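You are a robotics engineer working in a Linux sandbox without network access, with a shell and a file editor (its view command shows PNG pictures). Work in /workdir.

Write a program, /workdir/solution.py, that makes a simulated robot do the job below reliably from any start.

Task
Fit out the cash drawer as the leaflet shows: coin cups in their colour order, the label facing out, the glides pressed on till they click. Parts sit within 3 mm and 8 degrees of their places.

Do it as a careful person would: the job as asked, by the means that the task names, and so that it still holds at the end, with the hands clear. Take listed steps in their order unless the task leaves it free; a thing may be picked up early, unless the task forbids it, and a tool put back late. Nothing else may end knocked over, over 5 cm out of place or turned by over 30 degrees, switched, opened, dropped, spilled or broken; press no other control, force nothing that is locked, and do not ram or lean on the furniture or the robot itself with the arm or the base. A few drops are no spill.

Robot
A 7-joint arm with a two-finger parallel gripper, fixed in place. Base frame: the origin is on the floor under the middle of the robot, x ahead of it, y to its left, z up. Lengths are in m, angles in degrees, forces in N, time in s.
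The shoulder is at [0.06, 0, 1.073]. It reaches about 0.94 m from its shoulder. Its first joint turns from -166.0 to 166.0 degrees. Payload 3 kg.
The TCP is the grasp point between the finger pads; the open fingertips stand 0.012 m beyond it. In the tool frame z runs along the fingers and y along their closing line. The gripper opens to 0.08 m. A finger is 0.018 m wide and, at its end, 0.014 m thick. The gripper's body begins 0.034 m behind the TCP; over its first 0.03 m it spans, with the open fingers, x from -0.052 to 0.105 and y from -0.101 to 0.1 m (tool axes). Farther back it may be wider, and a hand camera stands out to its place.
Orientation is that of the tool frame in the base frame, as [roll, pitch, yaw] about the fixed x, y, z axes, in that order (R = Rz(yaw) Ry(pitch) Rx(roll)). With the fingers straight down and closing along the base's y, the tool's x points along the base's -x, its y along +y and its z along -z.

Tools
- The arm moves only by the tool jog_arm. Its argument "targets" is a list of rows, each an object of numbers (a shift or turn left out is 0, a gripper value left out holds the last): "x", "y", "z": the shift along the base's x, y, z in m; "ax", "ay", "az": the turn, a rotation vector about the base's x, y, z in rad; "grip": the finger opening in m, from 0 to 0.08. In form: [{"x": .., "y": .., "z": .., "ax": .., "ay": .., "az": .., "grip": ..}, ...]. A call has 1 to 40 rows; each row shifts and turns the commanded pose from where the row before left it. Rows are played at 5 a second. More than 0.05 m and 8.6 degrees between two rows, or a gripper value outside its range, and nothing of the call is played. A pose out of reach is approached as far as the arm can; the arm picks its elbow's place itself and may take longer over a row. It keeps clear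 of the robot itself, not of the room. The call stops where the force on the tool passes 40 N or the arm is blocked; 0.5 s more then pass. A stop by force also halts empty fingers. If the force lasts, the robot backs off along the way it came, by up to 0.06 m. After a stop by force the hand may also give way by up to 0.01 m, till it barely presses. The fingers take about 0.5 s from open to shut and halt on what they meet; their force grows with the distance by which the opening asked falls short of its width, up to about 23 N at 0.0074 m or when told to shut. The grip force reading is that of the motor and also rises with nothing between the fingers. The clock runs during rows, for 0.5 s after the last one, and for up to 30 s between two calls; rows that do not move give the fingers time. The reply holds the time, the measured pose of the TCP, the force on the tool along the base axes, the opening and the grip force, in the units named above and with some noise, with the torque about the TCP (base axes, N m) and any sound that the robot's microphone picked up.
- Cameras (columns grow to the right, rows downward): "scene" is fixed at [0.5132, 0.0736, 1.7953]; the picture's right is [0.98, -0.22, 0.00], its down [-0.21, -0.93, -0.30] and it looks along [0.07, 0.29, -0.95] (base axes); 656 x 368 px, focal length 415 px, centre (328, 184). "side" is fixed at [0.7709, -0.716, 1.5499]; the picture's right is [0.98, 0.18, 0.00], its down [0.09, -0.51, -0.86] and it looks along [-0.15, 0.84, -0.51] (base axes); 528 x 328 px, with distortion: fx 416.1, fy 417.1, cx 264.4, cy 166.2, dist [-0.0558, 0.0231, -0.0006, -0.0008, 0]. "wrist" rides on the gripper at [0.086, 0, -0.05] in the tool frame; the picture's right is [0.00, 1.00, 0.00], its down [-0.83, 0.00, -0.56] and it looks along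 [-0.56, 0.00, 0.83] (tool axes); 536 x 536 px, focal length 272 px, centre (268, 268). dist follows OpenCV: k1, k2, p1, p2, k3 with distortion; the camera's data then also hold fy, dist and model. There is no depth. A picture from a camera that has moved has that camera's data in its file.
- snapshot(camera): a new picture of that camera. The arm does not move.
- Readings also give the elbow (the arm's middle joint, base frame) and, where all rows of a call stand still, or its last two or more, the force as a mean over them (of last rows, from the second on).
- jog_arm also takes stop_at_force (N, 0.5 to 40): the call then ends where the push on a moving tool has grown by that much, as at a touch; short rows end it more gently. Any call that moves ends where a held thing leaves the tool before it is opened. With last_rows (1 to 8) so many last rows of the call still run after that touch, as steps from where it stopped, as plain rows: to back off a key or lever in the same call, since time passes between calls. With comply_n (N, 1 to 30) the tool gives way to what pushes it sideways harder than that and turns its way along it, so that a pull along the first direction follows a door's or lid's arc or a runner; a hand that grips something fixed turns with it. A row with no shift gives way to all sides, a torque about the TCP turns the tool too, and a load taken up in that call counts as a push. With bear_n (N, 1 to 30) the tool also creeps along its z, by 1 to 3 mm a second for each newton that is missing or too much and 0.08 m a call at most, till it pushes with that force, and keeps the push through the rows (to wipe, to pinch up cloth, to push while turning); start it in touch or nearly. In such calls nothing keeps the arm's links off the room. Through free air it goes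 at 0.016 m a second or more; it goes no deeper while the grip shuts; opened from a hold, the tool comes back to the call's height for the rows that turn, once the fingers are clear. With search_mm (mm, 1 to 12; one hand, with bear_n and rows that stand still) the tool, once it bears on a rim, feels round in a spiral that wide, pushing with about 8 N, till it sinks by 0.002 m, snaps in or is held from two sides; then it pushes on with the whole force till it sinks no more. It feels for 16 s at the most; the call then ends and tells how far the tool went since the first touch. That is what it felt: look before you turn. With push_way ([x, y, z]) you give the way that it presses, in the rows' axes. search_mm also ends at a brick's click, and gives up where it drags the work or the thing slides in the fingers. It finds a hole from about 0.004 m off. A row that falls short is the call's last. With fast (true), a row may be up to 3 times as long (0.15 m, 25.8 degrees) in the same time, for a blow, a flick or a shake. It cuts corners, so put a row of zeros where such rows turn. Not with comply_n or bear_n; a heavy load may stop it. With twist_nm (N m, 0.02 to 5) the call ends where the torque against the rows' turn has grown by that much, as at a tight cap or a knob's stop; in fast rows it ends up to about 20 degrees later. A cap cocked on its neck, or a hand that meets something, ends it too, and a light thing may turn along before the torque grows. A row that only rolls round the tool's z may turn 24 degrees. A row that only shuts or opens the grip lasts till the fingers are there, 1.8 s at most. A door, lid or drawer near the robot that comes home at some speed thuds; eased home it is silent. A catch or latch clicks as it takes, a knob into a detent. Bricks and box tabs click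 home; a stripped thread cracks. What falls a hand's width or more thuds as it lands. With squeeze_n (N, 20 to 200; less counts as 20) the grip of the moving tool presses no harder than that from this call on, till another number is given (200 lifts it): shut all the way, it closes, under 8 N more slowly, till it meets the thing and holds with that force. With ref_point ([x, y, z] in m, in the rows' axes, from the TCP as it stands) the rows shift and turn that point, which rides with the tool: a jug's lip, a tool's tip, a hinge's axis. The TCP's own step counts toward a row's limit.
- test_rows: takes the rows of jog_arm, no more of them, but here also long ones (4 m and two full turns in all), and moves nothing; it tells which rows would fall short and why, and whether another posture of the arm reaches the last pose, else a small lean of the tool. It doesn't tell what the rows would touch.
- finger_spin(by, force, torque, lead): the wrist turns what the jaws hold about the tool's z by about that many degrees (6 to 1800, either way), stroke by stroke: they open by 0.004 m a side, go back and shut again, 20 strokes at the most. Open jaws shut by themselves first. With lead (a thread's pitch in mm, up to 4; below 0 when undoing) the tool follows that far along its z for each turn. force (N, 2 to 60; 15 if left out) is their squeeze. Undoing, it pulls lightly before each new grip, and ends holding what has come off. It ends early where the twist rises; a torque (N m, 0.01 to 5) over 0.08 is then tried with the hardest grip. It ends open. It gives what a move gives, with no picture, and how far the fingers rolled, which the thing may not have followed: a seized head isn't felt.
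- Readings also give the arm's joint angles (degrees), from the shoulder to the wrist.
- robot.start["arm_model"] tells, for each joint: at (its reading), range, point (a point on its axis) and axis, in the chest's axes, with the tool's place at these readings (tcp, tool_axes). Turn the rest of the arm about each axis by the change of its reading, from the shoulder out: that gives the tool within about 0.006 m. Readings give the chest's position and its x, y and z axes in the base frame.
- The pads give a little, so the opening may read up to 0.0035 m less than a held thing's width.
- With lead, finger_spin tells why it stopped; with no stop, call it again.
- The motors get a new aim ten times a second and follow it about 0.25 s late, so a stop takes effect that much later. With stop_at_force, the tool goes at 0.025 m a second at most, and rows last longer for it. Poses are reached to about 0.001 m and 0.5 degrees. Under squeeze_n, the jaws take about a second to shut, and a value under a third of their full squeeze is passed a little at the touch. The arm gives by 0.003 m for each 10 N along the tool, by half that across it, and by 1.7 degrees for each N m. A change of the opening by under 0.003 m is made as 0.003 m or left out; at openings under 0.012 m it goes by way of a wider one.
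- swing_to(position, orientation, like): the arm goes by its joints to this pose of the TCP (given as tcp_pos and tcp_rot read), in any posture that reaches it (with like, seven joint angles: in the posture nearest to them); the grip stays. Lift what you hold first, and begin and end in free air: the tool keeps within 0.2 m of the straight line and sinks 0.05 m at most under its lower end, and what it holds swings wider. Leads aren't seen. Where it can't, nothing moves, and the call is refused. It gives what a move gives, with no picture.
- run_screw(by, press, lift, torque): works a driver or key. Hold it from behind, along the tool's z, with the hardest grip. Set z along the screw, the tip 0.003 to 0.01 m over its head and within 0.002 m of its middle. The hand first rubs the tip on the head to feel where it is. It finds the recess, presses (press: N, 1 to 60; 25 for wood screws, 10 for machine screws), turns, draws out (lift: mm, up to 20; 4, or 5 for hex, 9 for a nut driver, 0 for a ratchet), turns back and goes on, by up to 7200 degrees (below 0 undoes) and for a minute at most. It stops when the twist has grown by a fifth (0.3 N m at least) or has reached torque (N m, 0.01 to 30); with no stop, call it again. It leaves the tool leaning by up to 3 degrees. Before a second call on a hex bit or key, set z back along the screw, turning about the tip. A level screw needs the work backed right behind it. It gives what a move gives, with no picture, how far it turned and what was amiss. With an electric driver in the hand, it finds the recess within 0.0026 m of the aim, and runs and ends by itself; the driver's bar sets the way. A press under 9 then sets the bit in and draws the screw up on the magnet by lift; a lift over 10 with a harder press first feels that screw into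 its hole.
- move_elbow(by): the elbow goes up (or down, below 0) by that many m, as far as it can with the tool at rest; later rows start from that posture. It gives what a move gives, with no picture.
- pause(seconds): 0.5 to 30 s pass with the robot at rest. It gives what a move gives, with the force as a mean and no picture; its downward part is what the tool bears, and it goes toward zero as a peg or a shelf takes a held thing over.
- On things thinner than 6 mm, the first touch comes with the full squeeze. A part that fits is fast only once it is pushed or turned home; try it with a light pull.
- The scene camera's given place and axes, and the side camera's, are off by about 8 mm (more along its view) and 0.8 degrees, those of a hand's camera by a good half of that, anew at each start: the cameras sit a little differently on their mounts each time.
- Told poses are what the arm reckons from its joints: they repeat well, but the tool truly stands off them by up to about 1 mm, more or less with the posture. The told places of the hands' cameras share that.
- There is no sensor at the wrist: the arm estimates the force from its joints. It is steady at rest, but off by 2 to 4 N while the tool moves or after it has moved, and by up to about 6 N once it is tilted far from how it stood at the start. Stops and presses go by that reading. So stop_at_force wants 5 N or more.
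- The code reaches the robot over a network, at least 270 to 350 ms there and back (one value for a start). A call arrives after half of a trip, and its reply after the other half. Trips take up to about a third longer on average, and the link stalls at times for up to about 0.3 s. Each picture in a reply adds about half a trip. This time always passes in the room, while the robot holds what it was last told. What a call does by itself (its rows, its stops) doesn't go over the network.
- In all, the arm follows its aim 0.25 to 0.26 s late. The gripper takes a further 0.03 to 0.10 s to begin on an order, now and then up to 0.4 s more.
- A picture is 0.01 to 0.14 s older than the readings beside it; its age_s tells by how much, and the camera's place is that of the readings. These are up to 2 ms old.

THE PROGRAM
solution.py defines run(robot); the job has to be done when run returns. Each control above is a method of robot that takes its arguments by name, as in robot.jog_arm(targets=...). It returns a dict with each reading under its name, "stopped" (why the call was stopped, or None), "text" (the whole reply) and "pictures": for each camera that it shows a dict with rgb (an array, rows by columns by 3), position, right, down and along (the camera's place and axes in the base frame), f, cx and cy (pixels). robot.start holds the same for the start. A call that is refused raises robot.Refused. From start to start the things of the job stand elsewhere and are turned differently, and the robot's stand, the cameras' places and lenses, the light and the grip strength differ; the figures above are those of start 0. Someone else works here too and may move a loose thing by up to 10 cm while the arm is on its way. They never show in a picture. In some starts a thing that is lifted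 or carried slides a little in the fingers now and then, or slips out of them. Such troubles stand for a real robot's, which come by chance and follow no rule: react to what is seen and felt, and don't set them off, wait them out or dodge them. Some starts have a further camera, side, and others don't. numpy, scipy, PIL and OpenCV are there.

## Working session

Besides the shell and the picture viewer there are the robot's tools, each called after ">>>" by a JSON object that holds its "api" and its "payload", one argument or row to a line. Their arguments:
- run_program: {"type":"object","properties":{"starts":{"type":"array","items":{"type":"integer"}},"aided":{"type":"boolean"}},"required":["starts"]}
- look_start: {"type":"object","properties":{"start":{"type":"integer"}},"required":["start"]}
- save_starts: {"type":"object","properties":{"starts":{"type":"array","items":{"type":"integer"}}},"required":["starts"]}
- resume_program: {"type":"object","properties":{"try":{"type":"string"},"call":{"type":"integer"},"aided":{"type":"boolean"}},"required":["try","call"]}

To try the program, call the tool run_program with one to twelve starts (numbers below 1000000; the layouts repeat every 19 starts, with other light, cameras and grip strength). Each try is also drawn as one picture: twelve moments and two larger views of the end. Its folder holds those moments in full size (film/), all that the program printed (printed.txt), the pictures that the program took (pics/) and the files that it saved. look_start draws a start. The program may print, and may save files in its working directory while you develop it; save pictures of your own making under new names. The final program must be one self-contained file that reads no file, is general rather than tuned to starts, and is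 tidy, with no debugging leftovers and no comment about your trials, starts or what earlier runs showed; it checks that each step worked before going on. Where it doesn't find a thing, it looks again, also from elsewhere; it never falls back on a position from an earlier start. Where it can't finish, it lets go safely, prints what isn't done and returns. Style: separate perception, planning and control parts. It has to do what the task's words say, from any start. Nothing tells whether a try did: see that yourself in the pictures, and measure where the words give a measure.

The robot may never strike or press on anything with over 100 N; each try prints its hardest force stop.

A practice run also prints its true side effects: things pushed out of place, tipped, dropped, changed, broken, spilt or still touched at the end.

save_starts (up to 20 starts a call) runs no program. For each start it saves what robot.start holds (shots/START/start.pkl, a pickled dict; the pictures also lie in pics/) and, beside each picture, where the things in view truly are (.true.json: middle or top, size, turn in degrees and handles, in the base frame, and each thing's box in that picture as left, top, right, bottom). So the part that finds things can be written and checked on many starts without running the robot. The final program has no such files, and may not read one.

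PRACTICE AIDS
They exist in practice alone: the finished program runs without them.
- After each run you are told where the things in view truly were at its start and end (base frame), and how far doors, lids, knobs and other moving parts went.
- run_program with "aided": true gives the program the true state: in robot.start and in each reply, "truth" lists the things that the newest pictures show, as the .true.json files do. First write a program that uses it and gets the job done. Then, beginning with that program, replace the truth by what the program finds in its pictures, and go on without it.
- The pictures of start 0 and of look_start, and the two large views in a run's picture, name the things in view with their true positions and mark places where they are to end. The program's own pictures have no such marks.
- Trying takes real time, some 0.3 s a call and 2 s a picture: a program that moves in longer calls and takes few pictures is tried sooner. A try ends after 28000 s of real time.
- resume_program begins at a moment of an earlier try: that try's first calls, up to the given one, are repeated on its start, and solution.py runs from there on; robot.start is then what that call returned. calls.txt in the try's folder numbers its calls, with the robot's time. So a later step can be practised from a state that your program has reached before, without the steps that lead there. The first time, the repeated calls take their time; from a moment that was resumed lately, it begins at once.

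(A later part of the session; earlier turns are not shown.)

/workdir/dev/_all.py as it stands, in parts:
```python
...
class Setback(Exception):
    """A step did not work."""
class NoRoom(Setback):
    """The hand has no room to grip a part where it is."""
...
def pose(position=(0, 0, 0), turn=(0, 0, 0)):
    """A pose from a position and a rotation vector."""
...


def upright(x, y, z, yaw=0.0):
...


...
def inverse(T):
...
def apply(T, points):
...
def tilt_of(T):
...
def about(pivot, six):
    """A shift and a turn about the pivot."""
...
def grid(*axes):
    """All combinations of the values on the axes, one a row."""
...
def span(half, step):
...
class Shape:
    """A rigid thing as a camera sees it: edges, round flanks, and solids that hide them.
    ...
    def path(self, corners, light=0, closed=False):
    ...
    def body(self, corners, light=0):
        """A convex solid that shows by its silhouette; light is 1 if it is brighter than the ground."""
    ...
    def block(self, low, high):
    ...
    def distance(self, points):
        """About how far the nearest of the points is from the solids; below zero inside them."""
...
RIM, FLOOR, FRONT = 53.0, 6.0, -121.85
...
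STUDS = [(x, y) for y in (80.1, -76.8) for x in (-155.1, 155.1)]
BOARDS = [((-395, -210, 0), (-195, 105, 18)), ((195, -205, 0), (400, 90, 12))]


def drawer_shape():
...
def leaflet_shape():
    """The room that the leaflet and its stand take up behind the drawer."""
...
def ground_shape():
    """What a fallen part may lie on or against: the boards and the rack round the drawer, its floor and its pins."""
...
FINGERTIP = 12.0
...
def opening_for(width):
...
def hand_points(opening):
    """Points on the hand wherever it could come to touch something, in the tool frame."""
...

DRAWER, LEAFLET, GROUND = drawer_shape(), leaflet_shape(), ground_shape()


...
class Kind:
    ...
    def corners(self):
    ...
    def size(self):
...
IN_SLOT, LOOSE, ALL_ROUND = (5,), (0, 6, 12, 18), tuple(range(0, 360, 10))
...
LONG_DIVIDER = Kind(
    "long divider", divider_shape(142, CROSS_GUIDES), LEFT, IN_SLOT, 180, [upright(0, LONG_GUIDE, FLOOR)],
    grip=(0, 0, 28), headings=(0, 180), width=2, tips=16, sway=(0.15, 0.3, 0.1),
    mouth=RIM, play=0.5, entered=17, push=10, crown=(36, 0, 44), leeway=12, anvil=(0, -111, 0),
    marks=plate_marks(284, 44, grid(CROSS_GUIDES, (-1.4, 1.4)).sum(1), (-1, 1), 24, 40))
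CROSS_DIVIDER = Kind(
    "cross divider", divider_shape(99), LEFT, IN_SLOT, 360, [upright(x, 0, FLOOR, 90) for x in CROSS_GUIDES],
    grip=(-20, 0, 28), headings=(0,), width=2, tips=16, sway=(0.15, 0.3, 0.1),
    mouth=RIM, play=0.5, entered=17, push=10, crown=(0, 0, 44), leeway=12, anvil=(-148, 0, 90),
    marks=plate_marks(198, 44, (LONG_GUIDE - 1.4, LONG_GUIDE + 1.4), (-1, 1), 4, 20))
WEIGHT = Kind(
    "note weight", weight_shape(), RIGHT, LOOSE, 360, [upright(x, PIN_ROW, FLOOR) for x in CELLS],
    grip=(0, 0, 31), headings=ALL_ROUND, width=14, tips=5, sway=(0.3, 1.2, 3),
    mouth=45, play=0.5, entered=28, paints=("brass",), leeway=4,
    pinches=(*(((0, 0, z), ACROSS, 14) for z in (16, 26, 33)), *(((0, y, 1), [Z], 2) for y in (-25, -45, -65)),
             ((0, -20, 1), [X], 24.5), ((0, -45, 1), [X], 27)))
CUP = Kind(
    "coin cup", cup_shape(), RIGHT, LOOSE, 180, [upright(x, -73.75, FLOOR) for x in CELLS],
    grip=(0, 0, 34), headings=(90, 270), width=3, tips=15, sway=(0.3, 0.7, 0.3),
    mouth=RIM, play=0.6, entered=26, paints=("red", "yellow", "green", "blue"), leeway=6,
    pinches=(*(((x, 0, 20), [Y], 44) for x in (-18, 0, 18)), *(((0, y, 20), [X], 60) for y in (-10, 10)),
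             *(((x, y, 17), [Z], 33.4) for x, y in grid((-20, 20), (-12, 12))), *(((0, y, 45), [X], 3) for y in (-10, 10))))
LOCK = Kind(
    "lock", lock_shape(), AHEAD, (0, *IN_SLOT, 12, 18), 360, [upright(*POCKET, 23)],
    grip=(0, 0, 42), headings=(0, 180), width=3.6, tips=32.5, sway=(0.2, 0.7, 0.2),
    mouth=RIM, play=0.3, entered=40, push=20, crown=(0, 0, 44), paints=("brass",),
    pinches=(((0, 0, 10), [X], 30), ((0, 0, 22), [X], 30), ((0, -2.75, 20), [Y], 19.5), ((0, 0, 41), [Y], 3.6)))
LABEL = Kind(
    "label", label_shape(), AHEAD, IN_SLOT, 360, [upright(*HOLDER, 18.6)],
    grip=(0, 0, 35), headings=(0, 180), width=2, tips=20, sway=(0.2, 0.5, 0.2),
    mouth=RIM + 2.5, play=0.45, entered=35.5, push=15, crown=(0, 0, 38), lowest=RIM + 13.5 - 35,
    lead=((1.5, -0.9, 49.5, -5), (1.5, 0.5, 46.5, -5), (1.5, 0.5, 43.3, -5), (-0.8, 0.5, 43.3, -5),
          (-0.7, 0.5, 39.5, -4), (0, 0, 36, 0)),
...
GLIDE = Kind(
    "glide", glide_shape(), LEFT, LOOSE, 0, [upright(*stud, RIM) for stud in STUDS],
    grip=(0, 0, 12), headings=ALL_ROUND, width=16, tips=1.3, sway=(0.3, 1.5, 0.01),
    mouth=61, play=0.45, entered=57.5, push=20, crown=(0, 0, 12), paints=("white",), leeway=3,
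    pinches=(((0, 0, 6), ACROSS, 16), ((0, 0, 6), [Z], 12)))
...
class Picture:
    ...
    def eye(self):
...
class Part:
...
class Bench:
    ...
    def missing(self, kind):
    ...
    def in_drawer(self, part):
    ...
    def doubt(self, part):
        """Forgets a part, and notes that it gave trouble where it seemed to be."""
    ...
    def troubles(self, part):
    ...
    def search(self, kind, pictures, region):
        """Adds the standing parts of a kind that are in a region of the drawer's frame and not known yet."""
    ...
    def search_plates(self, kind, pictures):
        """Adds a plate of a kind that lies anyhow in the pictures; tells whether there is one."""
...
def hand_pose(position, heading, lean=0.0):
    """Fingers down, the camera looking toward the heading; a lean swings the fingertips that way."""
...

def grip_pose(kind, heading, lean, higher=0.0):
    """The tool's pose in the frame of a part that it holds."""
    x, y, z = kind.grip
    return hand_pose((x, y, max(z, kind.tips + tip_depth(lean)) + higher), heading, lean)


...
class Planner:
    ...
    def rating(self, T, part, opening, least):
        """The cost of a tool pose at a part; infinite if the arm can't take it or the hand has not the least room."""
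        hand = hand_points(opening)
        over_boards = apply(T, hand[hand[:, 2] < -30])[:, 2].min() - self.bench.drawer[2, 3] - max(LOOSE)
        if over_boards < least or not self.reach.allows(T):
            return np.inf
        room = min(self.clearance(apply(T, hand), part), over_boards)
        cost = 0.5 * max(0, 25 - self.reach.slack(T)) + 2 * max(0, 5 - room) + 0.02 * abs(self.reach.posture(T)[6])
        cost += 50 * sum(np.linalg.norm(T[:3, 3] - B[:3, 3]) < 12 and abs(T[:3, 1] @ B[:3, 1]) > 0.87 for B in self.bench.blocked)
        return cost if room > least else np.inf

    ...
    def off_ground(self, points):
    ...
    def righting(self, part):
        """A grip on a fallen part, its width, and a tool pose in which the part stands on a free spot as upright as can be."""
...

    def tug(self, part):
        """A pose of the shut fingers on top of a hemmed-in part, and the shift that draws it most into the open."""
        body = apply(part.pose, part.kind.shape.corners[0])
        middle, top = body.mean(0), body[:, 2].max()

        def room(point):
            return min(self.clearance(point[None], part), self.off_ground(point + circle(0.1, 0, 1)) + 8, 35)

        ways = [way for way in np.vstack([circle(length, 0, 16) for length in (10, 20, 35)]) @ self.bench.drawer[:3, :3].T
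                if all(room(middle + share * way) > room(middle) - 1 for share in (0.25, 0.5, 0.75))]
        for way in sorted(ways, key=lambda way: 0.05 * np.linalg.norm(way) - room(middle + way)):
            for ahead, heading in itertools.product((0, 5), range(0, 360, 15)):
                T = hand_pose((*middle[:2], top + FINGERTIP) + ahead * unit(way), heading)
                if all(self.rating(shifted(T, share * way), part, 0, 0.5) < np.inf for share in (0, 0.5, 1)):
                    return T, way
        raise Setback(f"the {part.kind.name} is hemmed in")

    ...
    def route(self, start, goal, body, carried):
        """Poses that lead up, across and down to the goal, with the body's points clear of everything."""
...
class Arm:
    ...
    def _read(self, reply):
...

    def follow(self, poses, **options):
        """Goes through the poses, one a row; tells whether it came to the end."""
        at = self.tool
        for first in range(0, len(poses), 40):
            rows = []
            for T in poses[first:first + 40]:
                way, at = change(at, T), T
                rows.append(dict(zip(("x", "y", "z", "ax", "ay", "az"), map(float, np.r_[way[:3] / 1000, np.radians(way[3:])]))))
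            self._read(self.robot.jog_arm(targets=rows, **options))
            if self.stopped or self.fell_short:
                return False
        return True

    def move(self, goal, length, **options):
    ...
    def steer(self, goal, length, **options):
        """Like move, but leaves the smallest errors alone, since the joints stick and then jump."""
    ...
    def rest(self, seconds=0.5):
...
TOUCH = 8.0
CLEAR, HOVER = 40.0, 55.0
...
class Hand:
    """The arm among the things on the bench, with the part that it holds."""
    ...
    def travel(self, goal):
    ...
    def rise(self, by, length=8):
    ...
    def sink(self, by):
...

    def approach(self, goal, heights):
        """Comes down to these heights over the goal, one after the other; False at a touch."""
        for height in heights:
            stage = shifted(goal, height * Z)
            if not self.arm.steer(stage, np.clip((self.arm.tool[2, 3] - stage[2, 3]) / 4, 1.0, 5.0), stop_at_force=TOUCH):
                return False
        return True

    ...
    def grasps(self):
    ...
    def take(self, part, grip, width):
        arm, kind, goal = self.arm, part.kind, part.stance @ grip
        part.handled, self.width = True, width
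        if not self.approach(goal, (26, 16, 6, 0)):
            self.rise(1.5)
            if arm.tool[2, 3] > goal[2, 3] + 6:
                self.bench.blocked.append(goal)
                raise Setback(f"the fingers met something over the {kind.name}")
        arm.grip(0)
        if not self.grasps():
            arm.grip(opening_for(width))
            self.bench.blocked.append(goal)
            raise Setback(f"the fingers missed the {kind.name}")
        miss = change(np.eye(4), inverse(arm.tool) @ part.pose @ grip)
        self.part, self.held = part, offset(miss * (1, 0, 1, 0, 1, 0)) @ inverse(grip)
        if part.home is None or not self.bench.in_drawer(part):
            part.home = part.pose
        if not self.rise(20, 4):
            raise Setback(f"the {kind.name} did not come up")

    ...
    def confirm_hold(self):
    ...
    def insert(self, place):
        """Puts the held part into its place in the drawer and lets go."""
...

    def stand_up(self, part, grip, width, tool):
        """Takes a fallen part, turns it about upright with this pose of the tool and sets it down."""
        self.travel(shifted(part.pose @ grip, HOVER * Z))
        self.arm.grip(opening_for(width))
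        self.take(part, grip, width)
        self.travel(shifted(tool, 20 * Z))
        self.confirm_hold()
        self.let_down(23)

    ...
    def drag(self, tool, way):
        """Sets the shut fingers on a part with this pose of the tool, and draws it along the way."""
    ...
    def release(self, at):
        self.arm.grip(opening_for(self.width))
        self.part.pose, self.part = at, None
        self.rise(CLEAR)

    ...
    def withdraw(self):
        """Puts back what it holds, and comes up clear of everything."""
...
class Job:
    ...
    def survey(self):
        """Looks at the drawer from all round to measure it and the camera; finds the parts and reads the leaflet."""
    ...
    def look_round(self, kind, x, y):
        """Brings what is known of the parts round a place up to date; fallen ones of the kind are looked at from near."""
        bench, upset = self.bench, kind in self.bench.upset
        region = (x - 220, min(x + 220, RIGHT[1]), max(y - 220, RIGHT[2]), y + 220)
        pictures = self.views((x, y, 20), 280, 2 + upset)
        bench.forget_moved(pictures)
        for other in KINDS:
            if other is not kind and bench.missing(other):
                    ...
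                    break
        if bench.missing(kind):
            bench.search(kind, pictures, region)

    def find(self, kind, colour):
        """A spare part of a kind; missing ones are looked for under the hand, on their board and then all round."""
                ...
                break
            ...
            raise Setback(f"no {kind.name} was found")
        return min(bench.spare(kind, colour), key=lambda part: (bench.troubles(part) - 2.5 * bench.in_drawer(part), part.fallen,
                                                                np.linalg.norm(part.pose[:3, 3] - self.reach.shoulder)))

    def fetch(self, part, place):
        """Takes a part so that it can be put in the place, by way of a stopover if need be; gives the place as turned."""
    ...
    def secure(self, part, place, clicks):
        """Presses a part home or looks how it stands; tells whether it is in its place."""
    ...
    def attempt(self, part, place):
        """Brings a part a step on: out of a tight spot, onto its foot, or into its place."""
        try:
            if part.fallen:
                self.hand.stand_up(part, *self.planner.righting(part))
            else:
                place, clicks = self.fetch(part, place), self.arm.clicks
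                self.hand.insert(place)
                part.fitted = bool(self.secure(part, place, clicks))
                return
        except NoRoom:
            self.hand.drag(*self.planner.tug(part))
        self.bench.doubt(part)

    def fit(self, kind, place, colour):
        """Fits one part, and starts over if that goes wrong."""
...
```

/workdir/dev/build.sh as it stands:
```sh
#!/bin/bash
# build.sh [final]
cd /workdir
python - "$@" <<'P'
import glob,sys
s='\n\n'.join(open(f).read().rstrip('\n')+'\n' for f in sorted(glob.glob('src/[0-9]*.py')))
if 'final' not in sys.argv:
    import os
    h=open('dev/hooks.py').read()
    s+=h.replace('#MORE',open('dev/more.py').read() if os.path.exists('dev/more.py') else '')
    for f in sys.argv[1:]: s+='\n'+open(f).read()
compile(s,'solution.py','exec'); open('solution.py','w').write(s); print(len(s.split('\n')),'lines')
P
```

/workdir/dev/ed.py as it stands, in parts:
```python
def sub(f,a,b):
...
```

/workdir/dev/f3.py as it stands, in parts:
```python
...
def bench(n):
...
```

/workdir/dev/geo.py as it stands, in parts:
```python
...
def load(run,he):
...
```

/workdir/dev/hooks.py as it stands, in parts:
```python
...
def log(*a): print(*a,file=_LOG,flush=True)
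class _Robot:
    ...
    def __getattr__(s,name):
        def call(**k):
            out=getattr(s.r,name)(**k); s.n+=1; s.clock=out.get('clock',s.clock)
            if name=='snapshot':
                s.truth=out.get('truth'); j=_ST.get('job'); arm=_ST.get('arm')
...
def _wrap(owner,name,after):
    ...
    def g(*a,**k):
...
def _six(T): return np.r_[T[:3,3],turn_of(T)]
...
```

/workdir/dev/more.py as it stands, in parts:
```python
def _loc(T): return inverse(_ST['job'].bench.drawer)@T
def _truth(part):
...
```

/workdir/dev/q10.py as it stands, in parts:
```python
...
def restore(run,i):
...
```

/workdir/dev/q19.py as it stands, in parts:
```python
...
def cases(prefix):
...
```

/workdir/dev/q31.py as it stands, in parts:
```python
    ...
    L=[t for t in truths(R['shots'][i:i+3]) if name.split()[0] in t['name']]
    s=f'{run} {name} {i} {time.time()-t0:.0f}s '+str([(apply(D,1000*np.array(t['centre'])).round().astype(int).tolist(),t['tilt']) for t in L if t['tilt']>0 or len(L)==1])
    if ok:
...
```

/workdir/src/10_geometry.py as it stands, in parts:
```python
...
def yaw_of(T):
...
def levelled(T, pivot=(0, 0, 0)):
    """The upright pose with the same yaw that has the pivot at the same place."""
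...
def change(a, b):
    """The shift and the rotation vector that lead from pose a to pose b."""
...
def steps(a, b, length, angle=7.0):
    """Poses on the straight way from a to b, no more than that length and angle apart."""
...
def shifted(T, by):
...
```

```bash
cd /workdir; cat dev/ed.py; python - <<'P'
import sys; sys.path.insert(0,'dev')
from ed import sub
sub('20_shapes','''BOARDS = [((-395, -210, 0), (-195, 105, 18)), ((195, -205, 0), (400, 90, 12))]
''','''BOARDS = [((-395, -210, 0), (-195, 105, 18)), ((195, -205, 0), (400, 90, 12))]
TABLE_EDGE = -254.0
''')
sub('20_shapes','''DRAWER, LEAFLET, GROUND = drawer_shape(), leaflet_shape(), ground_shape()''',
'''DRAWER, LEAFLET, GROUND = drawer_shape(), leaflet_shape(), ground_shape()
TABLE = Shape().block((-900, TABLE_EDGE, -900), (900, 900, 0))''')
sub('60_planning','''        over_boards = apply(T, hand[hand[:, 2] < -30])[:, 2].min() - self.bench.drawer[2, 3] - max(LOOSE)
''','''        body = apply(inverse(self.bench.drawer) @ T, hand[hand[:, 2] < -30])
        over_boards = body[body[:, 1] > TABLE_EDGE - 15, 2].min(initial=99) - max(LOOSE)
''')
sub('60_planning','''    def tug(self, part):''','''    def plate_rating(self, T, part, opening):
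        """The cost of a tool pose at a fallen plate; infinite if the hand would touch the plate or what it lies on."""
        points = apply(T, hand_points(opening))
        if (TABLE.distance(apply(inverse(self.bench.drawer), points)) < 0 or self.off_ground(points) < 0
                or part.kind.shape.distance(apply(inverse(part.pose), points)) < 1.5):
            return np.inf
        return self.rating(T, part, opening, 0.5)

    def face_grips(self, part, goal):
        """Ways to take a fallen plate by its faces, best first: tool pose, opening, and the grip that comes of it.

        The fingers may stand askew of the plate, which they turn as they shut.
        """
        kind, ways = part.kind, []
        length, _, height = kind.size
        for x, overlap, heading, lean in itertools.product(span(0.36, 0.09) * length, (28, 20, 15, 11), (0, 180), (0, -15, 15)):
            point = (x, 0, max(height + FINGERTIP - overlap, kind.grip[2]))
            grip, at_goal = hand_pose(point, heading, lean), None
            for skew in span(45, 15):
                T, opening = part.pose @ about(point, (0, 0, 0, skew, 0, 0)) @ grip, 14 + abs(skew) // 2
                cost = self.plate_rating(T, part, opening) if T[2, 2] < 0.2 else np.inf
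                if cost < np.inf:
                    at_goal = at_goal or self.rating(goal @ grip, part, opening_for(kind.width), 0.5)
                    ways.append((cost + at_goal + 0.3 * (abs(skew) + abs(lean)) + 20 * abs(x) / length - overlap / 2, T, opening, grip))
        return [way for cost, *way in sorted(ways, key=lambda way: way[0]) if cost < np.inf]

    def edge_grips(self, part):
        """(cost, tool pose in the part's frame, width) for the ways in which a lying plate can be taken by its edges."""
        kind, down = part.kind, -np.sign(part.pose[2, 1]) * Y
        spans = [(Z, x) for x in span(0.3, 0.06) * kind.size[0]] + [(X, 0)] * (not kind.is_long)
        for (across, x), side, lean, depth in itertools.product(spans, (1, -1), (0, -15, 15), (8.6, 5, 2, 0)):
            grip, width = pose(kind.middle + x * X), across @ kind.size
            grip[:3, :3] = np.c_[np.cross(side * across, down), side * across, down]
            grip = grip @ pose(turn=(0, lean, 0)) @ pose((depth - FINGERTIP) * Z)
            cost = self.plate_rating(part.pose @ grip, part, opening_for(width))
            if cost < np.inf:
                yield cost + 0.5 * abs(lean) + 20 * abs(x) / kind.size[0] - 2 * depth, grip, width

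    def laying_out(self, part):
        """A grip on a lying plate's edges, its width, and a tool pose in which the plate's top juts over the table's edge."""
        flat = pose((0, 0.66 * part.kind.size[2], 1), (90, 0, 0)) @ upright(0, 0, 0, 180 * (part.pose[2, 1] < 0))
        for _, grip, width in sorted(self.edge_grips(part), key=lambda way: way[0]):
            for x in (310 - part.kind.size[0] / 10, 260, 230):
                T = self.bench.drawer @ pose((x, TABLE_EDGE, 0), (12, 0, 0)) @ flat @ grip
                if self.rating(T, part, opening_for(width), 2.0) < np.inf:
                    return grip, width, T
        raise NoRoom(f"the fallen {part.kind.name} can't be gripped where it lies")

    def tug(self, part):''')
P
dev/build.sh; cat > dev/q32.py <<'P'
from q10 import *
from q19 import cases
import pickle
C=[]
if not os.path.exists('/tmp/plates.pkl'):
  for run,name,i,at in cases('029'):
    if 'pull' in name: continue
    R,P,b,pl=restore(run,i); k=KIND[name]
    if b.search_plates(k,P[i:i+3]): C.append((run,i,name,b.parts[-1].pose))
  pickle.dump(C,open('/tmp/plates.pkl','wb'))
for run,i,name,T in pickle.load(open('/tmp/plates.pkl','rb')):
    R,P,b,pl=restore(run,i); k=KIND[name]; p=Part(k,T,astray=True); b.parts.append(p); D=inverse(b.drawer); t0=time.time()
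    F=pl.face_grips(p,b.drawer@k.places[-1]); s=f'{run[9:]} {name} {apply(D@T,k.middle).round()} {tilt_of(T):.0f}: faces {len(F)} {time.time()-t0:.0f}s'
    if F: s+=f' op {F[0][1]} at {F[0][2][:3,3].round()} tilt {180-tilt_of(F[0][0]):.0f}'
    else:
        try: g,w,U=pl.laying_out(p); s+=f' EDGE w {w} at {g[:3,3].round()} tilt {180-tilt_of(T@g):.0f} to {apply(D,U[:3,3]).round()}'
        except NoRoom: s+=f' NONE {len(list(pl.edge_grips(p)))}'
    print(s,f'{time.time()-t0:.0f}s',flush=True)
P
python dev/q32.py
```

```text
def sub(f,a,b):
    f='/workdir/src/'+f.removesuffix('.py')+'.py'; s=open(f).read(); assert s.count(a)==1,(f,a,s.count(a)); open(f,'w').write(s.replace(a,b))
def add(f,t):
    f='/workdir/src/'+f; open(f,'a').write(t)
2277 lines
50 label [ -20. -156.    2.] 91: faces 0 0s EDGE w 50.0 at [  0. -12.  19.] tilt 1 to [ 305. -251.   14.] 0s
50 long divider [  3. -46.  58.] 5: faces 1116 5s op 14 at [ 0.  0. 28.] tilt 5 5s
51 label [-111. -237.    2.] 91: faces 0 1s EDGE w 50.0 at [ 0. 12. 19.] tilt 1 to [ 305. -251.   14.] 1s
51 cross divider [ 2. -5. 38.] 95: faces 0 0s EDGE w 44.0 at [ 0.  3. 22.] tilt 18 to [ 290. -248.    6.] 1s
52 label [ -89. -154.    2.] 89: faces 0 0s EDGE w 50.0 at [ 0. 12. 19.] tilt 1 to [ 305. -251.   14.] 0s
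52 long divider [-33. -61.  37.] 87: faces 0 0s EDGE w 44.0 at [34.  7. 22.] tilt 13 to [ 316. -249.    9.] 1s
53 label [ -82. -155.    2.] 89: faces 0 0s EDGE w 50.0 at [ 0. 12. 19.] tilt 1 to [ 305. -251.   14.] 0s
53 long divider [-181.  -68.   54.] 88: faces 0 0s EDGE w 44.0 at [-34.   3.  22.] tilt 3 to [ 196. -248.    6.] 1s
54 label [ -94. -127.   24.] 0: faces 0 4s NONE 0 4s
54 cross divider [-118.    0.   52.] 45: faces 168 3s op 21 at [-18.   0.  28.] tilt 33 3s
54 cross divider [-86.   1.  45.] 49: faces 137 2s op 21 at [-18.   0.  28.] tilt 35 2s
55 label [-110. -150.    3.] 92: faces 0 0s NONE 0 0s
55 long divider [-302.  -52.   40.] 4: faces 516 4s op 14 at [77.  0. 28.] tilt 4 4s
```

```bash
cd /workdir; python - <<'P'
import sys; sys.path.insert(0,'dev')
from ed import sub
sub('60_planning','''        kind, ways = part.kind, []
        length, _, height = kind.size
''','''        kind, ways = part.kind, collections.defaultdict(list)
        length, _, height = kind.size
''')
sub('60_planning','''                    ways.append((cost + at_goal + 0.3 * (abs(skew) + abs(lean)) + 20 * abs(x) / length - overlap / 2, T, opening, grip))
        return [way for cost, *way in sorted(ways, key=lambda way: way[0]) if cost < np.inf]
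''','''                    cost += at_goal + 0.3 * (abs(skew) + abs(lean)) + 20 * abs(x) / length - overlap / 2
                    ways[heading, lean, skew, x > 0].append((cost, T, opening, grip))
        best = [min(alike, key=lambda way: way[0]) for alike in ways.values()]
        return [way for cost, *way in sorted(best, key=lambda way: way[0]) if cost < np.inf]
''')
sub('60_planning','''            grip = grip @ pose(turn=(0, lean, 0)) @ pose((depth - FINGERTIP) * Z)
            cost = self.plate_rating(part.pose @ grip, part, opening_for(width))
            if cost < np.inf:
                yield cost + 0.5 * abs(lean) + 20 * abs(x) / kind.size[0] - 2 * depth, grip, width
''','''            T = part.pose @ grip @ pose(turn=(0, lean, 0)) @ pose((depth - FINGERTIP) * Z)
            T = hand_pose(T[:3, 3], yaw_of(T) + 180) if tilt_of(T) > 176 else T
            cost = self.plate_rating(T, part, opening_for(width)) + 0.5 * abs(lean) + 20 * abs(x) / kind.size[0] - 2 * depth
            if cost < np.inf:
                yield cost, inverse(part.pose) @ T @ pose(2 * Z * (depth < 3)), width
''')
sub('70_arm','''    def follow(self, poses, **options):
        """Goes through the poses, one a row; tells whether it came to the end."""
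        at = self.tool
        for first in range(0, len(poses), 40):
            rows = []
            for T in poses[first:first + 40]:
                way, at = change(at, T), T
                rows.append(dict(zip(("x", "y", "z", "ax", "ay", "az"), map(float, np.r_[way[:3] / 1000, np.radians(way[3:])]))))
            self._read(self.robot.jog_arm(targets=rows, **options))
            if self.stopped or self.fell_short:
                return False
        return True
''','''    def _rows(self, poses):
        ways = [change(a, b) for a, b in zip([self.tool] + poses, poses)]
        return [dict(zip(("x", "y", "z", "ax", "ay", "az"), map(float, np.r_[way[:3] / 1000, np.radians(way[3:])]))) for way in ways]

    def follow(self, poses, **options):
        """Goes through the poses, one a row; tells whether it came to the end."""
        rows = self._rows(poses)
        for first in range(0, len(rows), 40):
            self._read(self.robot.jog_arm(targets=rows[first:first + 40], **options))
            if self.stopped or self.fell_short:
                return False
        return True

    def could_follow(self, poses):
        return "fall short" not in self.robot.test_rows(targets=self._rows(poses[::-1 - len(poses) // 41][::-1]))["text"]
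''')
sub('75_hand','''    def approach(self, goal, heights):
        """Comes down to these heights over the goal, one after the other; False at a touch."""
        for height in heights:
            stage = shifted(goal, height * Z)
            if not self.arm.steer(stage, np.clip((self.arm.tool[2, 3] - stage[2, 3]) / 4, 1.0, 5.0), stop_at_force=TOUCH):
''','''    def approach(self, goal, heights):
        """Comes down to these heights over the goal, one after the other; False at a touch."""
        for height in heights:
            stage = shifted(goal, height * way_out(goal))
            if not self.arm.steer(stage, np.clip((self.arm.tool - stage)[:3, 3] @ way_out(goal) / 4, 1.0, 5.0), stop_at_force=TOUCH):
''')
sub('60_planning','''def grip_pose(kind''','''def way_out(tool):
    """The direction in which open fingers leave a part: up, unless their closing line slopes."""
    return Z if abs(tool[2, 1]) < 0.1 else -tool[:3, 2]


def grip_pose(kind''')
sub('75_hand','''            self.rise(1.5)
            if arm.tool[2, 3] > goal[2, 3] + 6:
                self.bench.blocked.append(goal)
                raise Setback(f"the fingers met something over the {kind.name}")
        arm.grip(0)
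        if not self.grasps():
''','''            arm.move(shifted(arm.tool, 1.5 * way_out(goal)), 8)
            if (arm.tool - goal)[:3, 3] @ way_out(goal) > 6:
                self.bench.blocked.append(goal)
                raise Setback(f"the fingers met something over the {kind.name}")
        arm.grip(0)
        miss = change(np.eye(4), inverse(arm.tool) @ part.pose @ grip)
        if part.astray:
            self.rise(10, 2)
        if not self.grasps():
''')
sub('75_hand','''        miss = change(np.eye(4), inverse(arm.tool) @ part.pose @ grip)
        self.part, self.held =''','''        self.part, self.held =''')
sub('75_hand','''    def stand_up(self, part, grip, width, tool):
        """Takes a fallen part, turns it about upright with this pose of the tool and sets it down."""
        self.travel(shifted(part.pose @ grip, HOVER * Z))
''','''    def pick_up(self, part, ways):
        """Takes a fallen plate by its faces, in the first of these ways that the arm can follow, if there is one."""
        for tool, opening, grip in ways:
            hover = shifted(tool, HOVER * way_out(tool))
            if self.arm.could_follow(self.planner.route(self.arm.tool, hover, hand_points(80), None) + steps(hover, tool, 30)):
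                self.travel(hover)
                self.arm.grip(opening)
                part.pose = tool @ inverse(grip)
                self.take(part, grip, part.kind.width)
                self.square_up()
                return True
        return False

    def square_up(self):
        """Stands the held plate on the drawer's rim, which levels it in the fingers and shows how deep they hold it."""
        kind, (x, y, yaw) = self.part.kind, self.part.kind.anvil
        self.travel(self.bench.drawer @ upright(x, y, RIM + 25, yaw) @ inverse(self.held))
        touched = not self.sink(45)
        self.confirm_hold()
        if not touched:
            raise Setback(f"the {kind.name} is not held as was thought")
        T = levelled(self.arm.tool @ self.held, inverse(self.held)[:3, 3])
        self.held = inverse(self.arm.tool) @ shifted(T, (self.bench.drawer[2, 3] + RIM - T[2, 3]) * Z)

    def shift(self, part, grip, width, tool):
        """Takes a fallen part, and sets it down with this pose of the tool."""
        self.travel(shifted(part.pose @ grip, HOVER * way_out(part.pose @ grip)))
''')
sub('75_hand','''        self.part.pose, self.part = at, None
''','''        self.part.pose, self.part.astray, self.part = at, False, None
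''')
sub('80_job','''        """Brings a part a step on: out of a tight spot, onto its foot, or into its place."""
        try:
            if part.fallen:
                self.hand.stand_up(part, *self.planner.righting(part))
            else:
                place, clicks = self.fetch(part, place), self.arm.clicks
                self.hand.insert(place)
                part.fitted = bool(self.secure(part, place, clicks))
                return
        except NoRoom:
            self.hand.drag(*self.planner.tug(part))
        self.bench.doubt(part)
''','''        """Brings a part a step on: out of a tight spot, to where it can be gripped well, or into its place."""
        hand, planner = self.hand, self.planner
        try:
            if not part.fallen:
                place = self.fetch(part, place)
            elif not part.kind.is_plate:
                hand.shift(part, *planner.righting(part))
            elif not hand.pick_up(part, planner.face_grips(part, self.bench.drawer @ place)):
                hand.shift(part, *planner.laying_out(part))
        except NoRoom:
            hand.drag(*planner.tug(part))
        if hand.part:
            clicks = self.arm.clicks
            hand.insert(place)
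            part.fitted = bool(self.secure(part, place, clicks))
        else:
            self.bench.doubt(part)
''')
sub('80_job','''        if bench.missing(kind):
            bench.search(kind, pictures, region)

    def find''','''        if bench.missing(kind) and upset and kind.is_plate:
            bench.search_plates(kind, pictures)
        if bench.missing(kind):
            bench.search(kind, pictures, region)

    def find''')
sub('80_job','''(bench.troubles(part) - 2.5 * bench.in_drawer(part), part.fallen,
''','''(bench.troubles(part) - 2.5 * bench.in_drawer(part),
                                                                part.fallen != kind.is_plate,
''')
P
grep -n "def levelled" -A5 src/10_geometry.py; grep -n "def steps" -A7 src/10_geometry.py; grep -n "def change" -A4 src/10_geometry.py
```

```text
53:def levelled(T, pivot=(0, 0, 0)):
54-    """The upright pose with the same yaw that has the pivot at the same place."""
55-    return upright(*apply(T, pivot), yaw_of(T)) @ pose(-np.asarray(pivot, float))
56-
57-
58-def change(a, b):
63:def steps(a, b, length, angle=7.0):
64-    """Poses on the straight way from a to b, no more than that length and angle apart."""
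65-    way = change(a, b)
66-    count = max(1, math.ceil(max(np.linalg.norm(way[:3]) / length, np.linalg.norm(way[3:]) / angle)))
67-    return [moved(a, way * (i + 1) / count) for i in range(count)]
68-
69-
70-def moved(T, six):
58:def change(a, b):
59-    """The shift and the rotation vector that lead from pose a to pose b."""
60-    return np.r_[b[:3, 3] - a[:3, 3], turn_of(b[:3, :3] @ a[:3, :3].T)]
61-
62-
```

```bash
cd /workdir; cat > dev/x_inject.py <<'P'
_DROP={'on':False}; _KINDS=(WEIGHT,CUP,LOCK,GLIDE); _SHARE=1.0; _EARLY=0.4
_travel0=Hand.travel
def _travel(s,goal):
    if _DROP['on'] and s.part and not s.part.fallen:
        _DROP['on']=False; rng=_DROP['rng']; arm=s.arm; kind=s.part.kind
        box=grid(*np.linspace(kind.corners.min(0),kind.corners.max(0),8).T)
        body=np.vstack([hand_points(round(arm.opening)),apply(s.held,box)+kind.slide*Z])
        P=s.planner.route(arm.tool,goal,body,s.part)[:38]
        n=min(len(P),int(rng.integers(1,7)) if rng.random()<_EARLY else int(rng.integers(1,len(P)+1)))
        rows=arm._rows(P[:n+2]); rows[n-1]['grip']=min(80,s.width+8)/1000
        arm._read(arm.robot.jog_arm(targets=rows)); arm.rest(); arm.grip(0)
        log('  DROPPED',s.part.kind.name,_loc(P[n-1])[:3,3].round(),'row',n,'of',len(P))
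        raise Setback('injected')
    return _travel0(s,goal)
Hand.travel=_travel
_fit0=Job.fit
def _fit(s,kind,place,colour):
    _DROP.setdefault('rng',np.random.default_rng(int(abs(s.bench.drawer[0,3])*100)))
    _DROP['on']=on=kind in _KINDS and _DROP['rng'].random()<_SHARE; n=_ST['robot'].n; _DROP['n']=n
    try:
        _fit0(s,kind,place,colour); log('RESULT ok',kind.name,on,_ST['robot'].n-n)
    except Setback as e:
        log('RESULT LOST',kind.name,on,e,_ST['robot'].n-n); print('LOST',kind.name,e); s.hand.withdraw()
        if s.bench.missing(kind): s.bench.parts.append(Part(kind,s.bench.drawer@upright(0,0,-500),colour,fitted=True))
        if kind.is_long: _DROP['skip']=True
Job.fit=_fit
_find0=Job.find
def _find(s,kind,colour):
    if _ST['robot'].n-_DROP['n']>260: raise Setback('capped')
    return _find0(s,kind,colour)
Job.find=_find
P
cat > dev/x_plates.py <<'P'
# with x_inject: only the plates
_KINDS=(LONG_DIVIDER,CROSS_DIVIDER,LABEL); _EARLY=0
def _runp(s):
    s.survey()
    for kind,i in [(LABEL,0),(LONG_DIVIDER,0),(CROSS_DIVIDER,0),(CROSS_DIVIDER,2)]:
        if not _DROP.get('skip'): s.fit(kind,kind.places[i],None)
Job.run=_runp
P
cat >> dev/more.py <<'P'
def _sp(r,s,k,ps):
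    p=s.parts[-1]
    if r:
        for d in _SH[-len(ps):]: d.setdefault('overlay',[]).append((k.name,p.pose))
    log('  PLATE',k.name,'pics',len(_SH)-len(ps),r and (_loc(p.pose@pose(k.middle))[:3,3].round(),'x',_loc(p.pose)[:3,0].round(2),'z',_loc(p.pose)[:3,2].round(2),_truth(p)))
_wrap(Bench,'search_plates',_sp)
_wrap(Planner,'face_grips',lambda r,s,p,g:log('  FACES',len(r)))
_wrap(Planner,'laying_out',lambda r,s,p:log('  EDGES at',r[0][:3,3].round(),'w',r[1],'tilt',round(180-tilt_of(p.pose@r[0])),'to',_loc(r[2])[:3,3].round()))
def _sq(f):
    def g(s):
        h=s.held; f(s); log('  SQUARED',_six(inverse(h)@s.held),'tcp',inverse(s.held)[:3,3])
    return g
Hand.square_up=_sq(Hand.square_up)
for _n in ('pick_up','shift','take'): _wrap(Hand,_n,lambda *a:0)
P
python - <<'P'
s=open('/workdir/dev/hooks.py').read()
s=s.replace("            if name=='snapshot':","            if name=='test_rows': log(f'[{s.n}] test',out['text'][-90:].replace('\\n',' '))\n            elif name=='snapshot':")
open('/workdir/dev/hooks.py','w').write(s)
P
dev/build.sh dev/x_inject.py dev/x_plates.py; cat dev/show.sh dev/inj.sh
```

```text
2377 lines
show(){ awk -v a=$2 -v b=$3 '/^\[/{n=substr($1,2)+0} n>=a&&n<=b' runs/$1/log.txt | sed "s/np.float64//g; s/  */ /g; s/{'stop_at_force': \([0-9.]*\)}/s\1/; s/jog_arm/j/; s/stopped in row/STOP/; s/the force on the tool.*//; s/ q=.*//" | cut -c1-${W:-125}; }
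#!/bin/bash
# inj.sh RUN [from-pattern] : short story of the recoveries that took long
for r in "$@"; do echo == $r; grep -E "DROPPED|RESULT|LYING|RIGHTING|TUG|SETBACK in (sight|take|righting|lower|tug|fetch)|left the tool|passed its limit|Traceback" /workdir/runs/$r/log.txt | grep -v injected | sed 's/  */ /g; s/note weight/W/; s/coin cup/C/; s/SETBACK in//; s/est-true.*\]/true/; s/\. / /g; s/\.\]/]/g' | cut -c1-95 | awk -v lim=${LIM:-110} '{b=b"\n"$0} /RESULT/{if ($NF>lim || /LOST/) {n=split(b,a,"\n"); for(i=2;i<=n;i++) if(i<=ENVIRON["N"]+1||i==n) print a[i]} else if (/True/) ok=ok" "$3":"$NF; b=""} END{print "quick:"ok; if(b!="") print b}'; done
```

>>> {"api": "run_program", "payload": {
  "starts": [72,73,74,75],
  "aided": true
}}

```text
start 72: the program ran to its end; ended at 1872 s after 761 calls; force stops 1, the hardest at 60 N; side effects: none; picture: runs/033_start72/film.png
truly, at the start (base frame, m): long divider middle [0.377, 0.62, 0.767], turned 45.0 degrees; cross divider middle [0.46, 0.534, 0.767], turned 45.0 degrees; cross divider middle [0.432, 0.562, 0.767], turned 45.0 degrees; cross divider middle [0.404, 0.59, 0.767], turned 45.0 degrees; yellow coin cup middle [0.799, 0.244, 0.775], turned -49.0 degrees; note weight middle [0.769, 0.068, 0.77], turned 53.0 degrees; red coin cup middle [0.699, 0.136, 0.775], turned -45.0 degrees; note weight middle [0.821, 0.118, 0.77], turned 45.0 degrees; green coin cup middle [0.854, 0.291, 0.775], turned -45.0 degrees; note weight middle [0.888, 0.156, 0.77], turned 170.0 degrees; blue coin cup middle [0.747, 0.195, 0.775], turned -36.0 degrees; note weight middle [0.925, 0.221, 0.77], turned 45.0 degrees; drawer lock middle [0.587, 0.205, 0.767], turned -45.0 degrees; drawer pull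 middle [0.507, 0.28, 0.759], turned -45.0 degrees; cash label middle [0.433, 0.363, 0.764], turned -45.0 degrees; drawer glide middle [0.339, 0.481, 0.764], turned -140.0 degrees
truly, at the end (base frame, m): long divider middle [0.73, 0.404, 0.816], turned 45.0 degrees; cross divider middle [0.489, 0.51, 0.752], turned 45.0 degrees; cross divider middle [0.628, 0.448, 0.747], turned -1.0 degrees; cross divider middle [0.404, 0.591, 0.767], turned 45.0 degrees; yellow coin cup middle [0.799, 0.244, 0.775], turned -49.0 degrees; note weight middle [0.769, 0.068, 0.77], turned 53.0 degrees; red coin cup middle [0.699, 0.136, 0.775], turned -45.0 degrees; note weight middle [0.821, 0.118, 0.77], turned 45.0 degrees; green coin cup middle [0.854, 0.291, 0.775], turned -45.0 degrees; note weight middle [0.888, 0.156, 0.77], turned 170.0 degrees; blue coin cup middle [0.752, 0.191, 0.775], turned -37.0 degrees; note weight middle [0.925, 0.221, 0.77], turned 45.0 degrees; drawer lock middle [0.587, 0.205, 0.767], turned -45.0 degrees; drawer pull middle [0.507, 0.28, 0.759], turned -45.0 degrees; cash label middle [0.689, 0.031, 0.741], turned -45.0 degrees; drawer glide middle [0.339, 0.481, 0.764], turned -140.0 degrees
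LOST label capped
LOST cross divider capped
Not fitted: 1 cross divider, 4 note weights, 4 coin cups, 1 lock, 1 pull, 4 glides.

start 73: the program ran to its end; ended at 1749 s after 751 calls; force stops 0; side effects: none; picture: runs/033_start73/film.png
truly, at the start (base frame, m): long divider middle [0.271, 0.585, 0.767], turned 45.0 degrees; cross divider middle [0.354, 0.499, 0.767], turned 45.0 degrees; cross divider middle [0.326, 0.527, 0.767], turned 45.0 degrees; cross divider middle [0.298, 0.555, 0.767], turned 45.0 degrees; yellow coin cup middle [0.703, 0.202, 0.775], turned -42.0 degrees; note weight middle [0.655, 0.032, 0.77], turned 114.0 degrees; red coin cup middle [0.606, 0.096, 0.775], turned -36.0 degrees; note weight middle [0.727, 0.101, 0.77], turned 46.0 degrees; green coin cup middle [0.748, 0.256, 0.775], turned -45.0 degrees; note weight middle [0.77, 0.141, 0.77], turned 45.0 degrees; blue coin cup middle [0.648, 0.162, 0.775], turned -51.0 degrees; note weight middle [0.801, 0.181, 0.77], turned 47.0 degrees; drawer lock middle [0.481, 0.17, 0.767], turned -45.0 degrees; drawer pull middle [0.401, 0.245, 0.759], turned -45.0 degrees; cash label middle [0.327, 0.327, 0.764], turned -45.0 degrees; drawer glide middle [0.243, 0.408, 0.764], turned 94.0 degrees
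truly, at the end (base frame, m): long divider middle [0.509, 0.354, 0.768], turned -45.0 degrees; cross divider middle [0.491, 0.438, 0.789], turned 45.0 degrees; cross divider middle [0.326, 0.527, 0.767], turned 45.0 degrees; cross divider middle [0.298, 0.555, 0.767], turned 45.0 degrees; yellow coin cup middle [0.703, 0.202, 0.775], turned -42.0 degrees; note weight middle [0.655, 0.032, 0.77], turned 114.0 degrees; red coin cup middle [0.606, 0.096, 0.775], turned -36.0 degrees; note weight middle [0.727, 0.101, 0.77], turned 46.0 degrees; green coin cup middle [0.748, 0.256, 0.775], turned -45.0 degrees; note weight middle [0.77, 0.141, 0.77], turned 45.0 degrees; blue coin cup middle [0.648, 0.162, 0.775], turned -51.0 degrees; note weight middle [0.801, 0.181, 0.77], turned 47.0 degrees; drawer lock middle [0.481, 0.17, 0.767], turned -45.0 degrees; drawer pull middle [0.401, 0.245, 0.759], turned -45.0 degrees; cash label middle [0.486, 0.439, 0.765], turned -131.0 degrees; drawer glide middle [0.243, 0.408, 0.764], turned 94.0 degrees
LOST label injected
LOST cross divider capped
Not fitted: 2 cross dividers, 4 note weights, 4 coin cups, 1 lock, 1 pull, 4 glides.

start 74: the program ran to its end; ended at 1501 s after 601 calls; force stops 1, the hardest at 40 N; side effects: none; picture: runs/033_start74/film.png
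truly, at the start (base frame, m): long divider middle [0.271, 0.585, 0.767], turned 45.0 degrees; cross divider middle [0.354, 0.499, 0.767], turned 45.0 degrees; cross divider middle [0.326, 0.527, 0.767], turned 45.0 degrees; cross divider middle [0.298, 0.555, 0.767], turned 45.0 degrees; yellow coin cup middle [0.696, 0.216, 0.775], turned -43.0 degrees; note weight middle [0.678, 0.051, 0.77], turned 44.0 degrees; red coin cup middle [0.59, 0.105, 0.775], turned -43.0 degrees; note weight middle [0.715, 0.082, 0.77], turned 45.0 degrees; green coin cup middle [0.748, 0.256, 0.775], turned -45.0 degrees; note weight middle [0.77, 0.121, 0.77], turned -171.0 degrees; blue coin cup middle [0.65, 0.166, 0.775], turned -30.0 degrees; note weight middle [0.815, 0.193, 0.77], turned 42.0 degrees; drawer lock middle [0.481, 0.17, 0.767], turned -45.0 degrees; drawer pull middle [0.401, 0.245, 0.759], turned -45.0 degrees; cash label middle [0.327, 0.327, 0.764], turned -45.0 degrees; drawer glide middle [0.264, 0.639, 0.764], turned 84.0 degrees
truly, at the end (base frame, m): long divider middle [0.51, 0.355, 0.768], turned -45.0 degrees; cross divider middle [0.386, 0.481, 0.755], turned 45.0 degrees; cross divider middle [0.493, 0.439, 0.768], turned 45.0 degrees; cross divider middle [0.373, 0.505, 0.761], turned 45.0 degrees; yellow coin cup middle [0.696, 0.216, 0.775], turned -43.0 degrees; note weight middle [0.678, 0.051, 0.77], turned 44.0 degrees; red coin cup middle [0.59, 0.105, 0.775], turned -43.0 degrees; note weight middle [0.715, 0.082, 0.77], turned 45.0 degrees; green coin cup middle [0.748, 0.256, 0.775], turned -45.0 degrees; note weight middle [0.77, 0.121, 0.77], turned -171.0 degrees; blue coin cup middle [0.65, 0.166, 0.775], turned -30.0 degrees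; note weight middle [0.815, 0.193, 0.77], turned 42.0 degrees; drawer lock middle [0.481, 0.17, 0.767], turned -45.0 degrees; drawer pull middle [0.401, 0.245, 0.759], turned -45.0 degrees; cash label middle [0.391, 0.365, 0.778], turned -45.0 degrees; drawer glide middle [0.264, 0.639, 0.764], turned 84.0 degrees
LOST cross divider the fingers missed the cross divider
Not fitted: 1 cross divider, 4 note weights, 4 coin cups, 1 lock, 1 pull, 4 glides.

start 75: the program ran to its end; ended at 1184 s after 460 calls; force stops 1, the hardest at 118 N; side effects: none; picture: runs/033_start75/film.png
truly, at the start (base frame, m): long divider middle [0.306, 0.549, 0.767], turned 45.0 degrees; cross divider middle [0.39, 0.463, 0.767], turned 45.0 degrees; cross divider middle [0.361, 0.491, 0.767], turned 45.0 degrees; cross divider middle [0.333, 0.52, 0.767], turned 45.0 degrees; yellow coin cup middle [0.729, 0.176, 0.775], turned -40.0 degrees; note weight middle [0.691, -0.004, 0.77], turned 43.0 degrees; red coin cup middle [0.629, 0.074, 0.775], turned -39.0 degrees; note weight middle [0.752, 0.059, 0.77], turned 38.0 degrees; green coin cup middle [0.777, 0.219, 0.775], turned -41.0 degrees; note weight middle [0.791, 0.101, 0.77], turned 41.0 degrees; blue coin cup middle [0.685, 0.126, 0.775], turned -50.0 degrees; note weight middle [0.837, 0.139, 0.77], turned 28.0 degrees; drawer lock middle [0.516, 0.135, 0.767], turned -45.0 degrees; drawer pull middle [0.437, 0.21, 0.759], turned -45.0 degrees; cash label middle [0.363, 0.292, 0.764], turned -45.0 degrees; drawer glide middle [0.195, 0.5, 0.764], turned -69.0 degrees
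truly, at the end (base frame, m): long divider middle [0.552, 0.325, 0.768], turned -46.0 degrees; cross divider middle [0.535, 0.409, 0.768], turned 44.0 degrees; cross divider middle [0.362, 0.492, 0.767], turned 45.0 degrees; cross divider middle [0.636, 0.306, 0.768], turned 44.0 degrees; yellow coin cup middle [0.729, 0.176, 0.775], turned -40.0 degrees; note weight middle [0.691, -0.004, 0.77], turned 43.0 degrees; red coin cup middle [0.629, 0.074, 0.775], turned -39.0 degrees; note weight middle [0.752, 0.059, 0.77], turned 38.0 degrees; green coin cup middle [0.777, 0.219, 0.775], turned -41.0 degrees; note weight middle [0.791, 0.101, 0.77], turned 41.0 degrees; blue coin cup middle [0.685, 0.126, 0.775], turned -50.0 degrees; note weight middle [0.837, 0.139, 0.77], turned 28.0 degrees; drawer lock middle [0.516, 0.135, 0.767], turned -45.0 degrees; drawer pull middle [0.437, 0.21, 0.759], turned -45.0 degrees; cash label middle [0.432, 0.338, 0.778], turned -46.0 degrees; drawer glide middle [0.195, 0.5, 0.764], turned -69.0 degrees
LOST label the fingers missed the label
Not fitted: 1 cross divider, 4 note weights, 4 coin cups, 1 lock, 1 pull, 4 glides.
```

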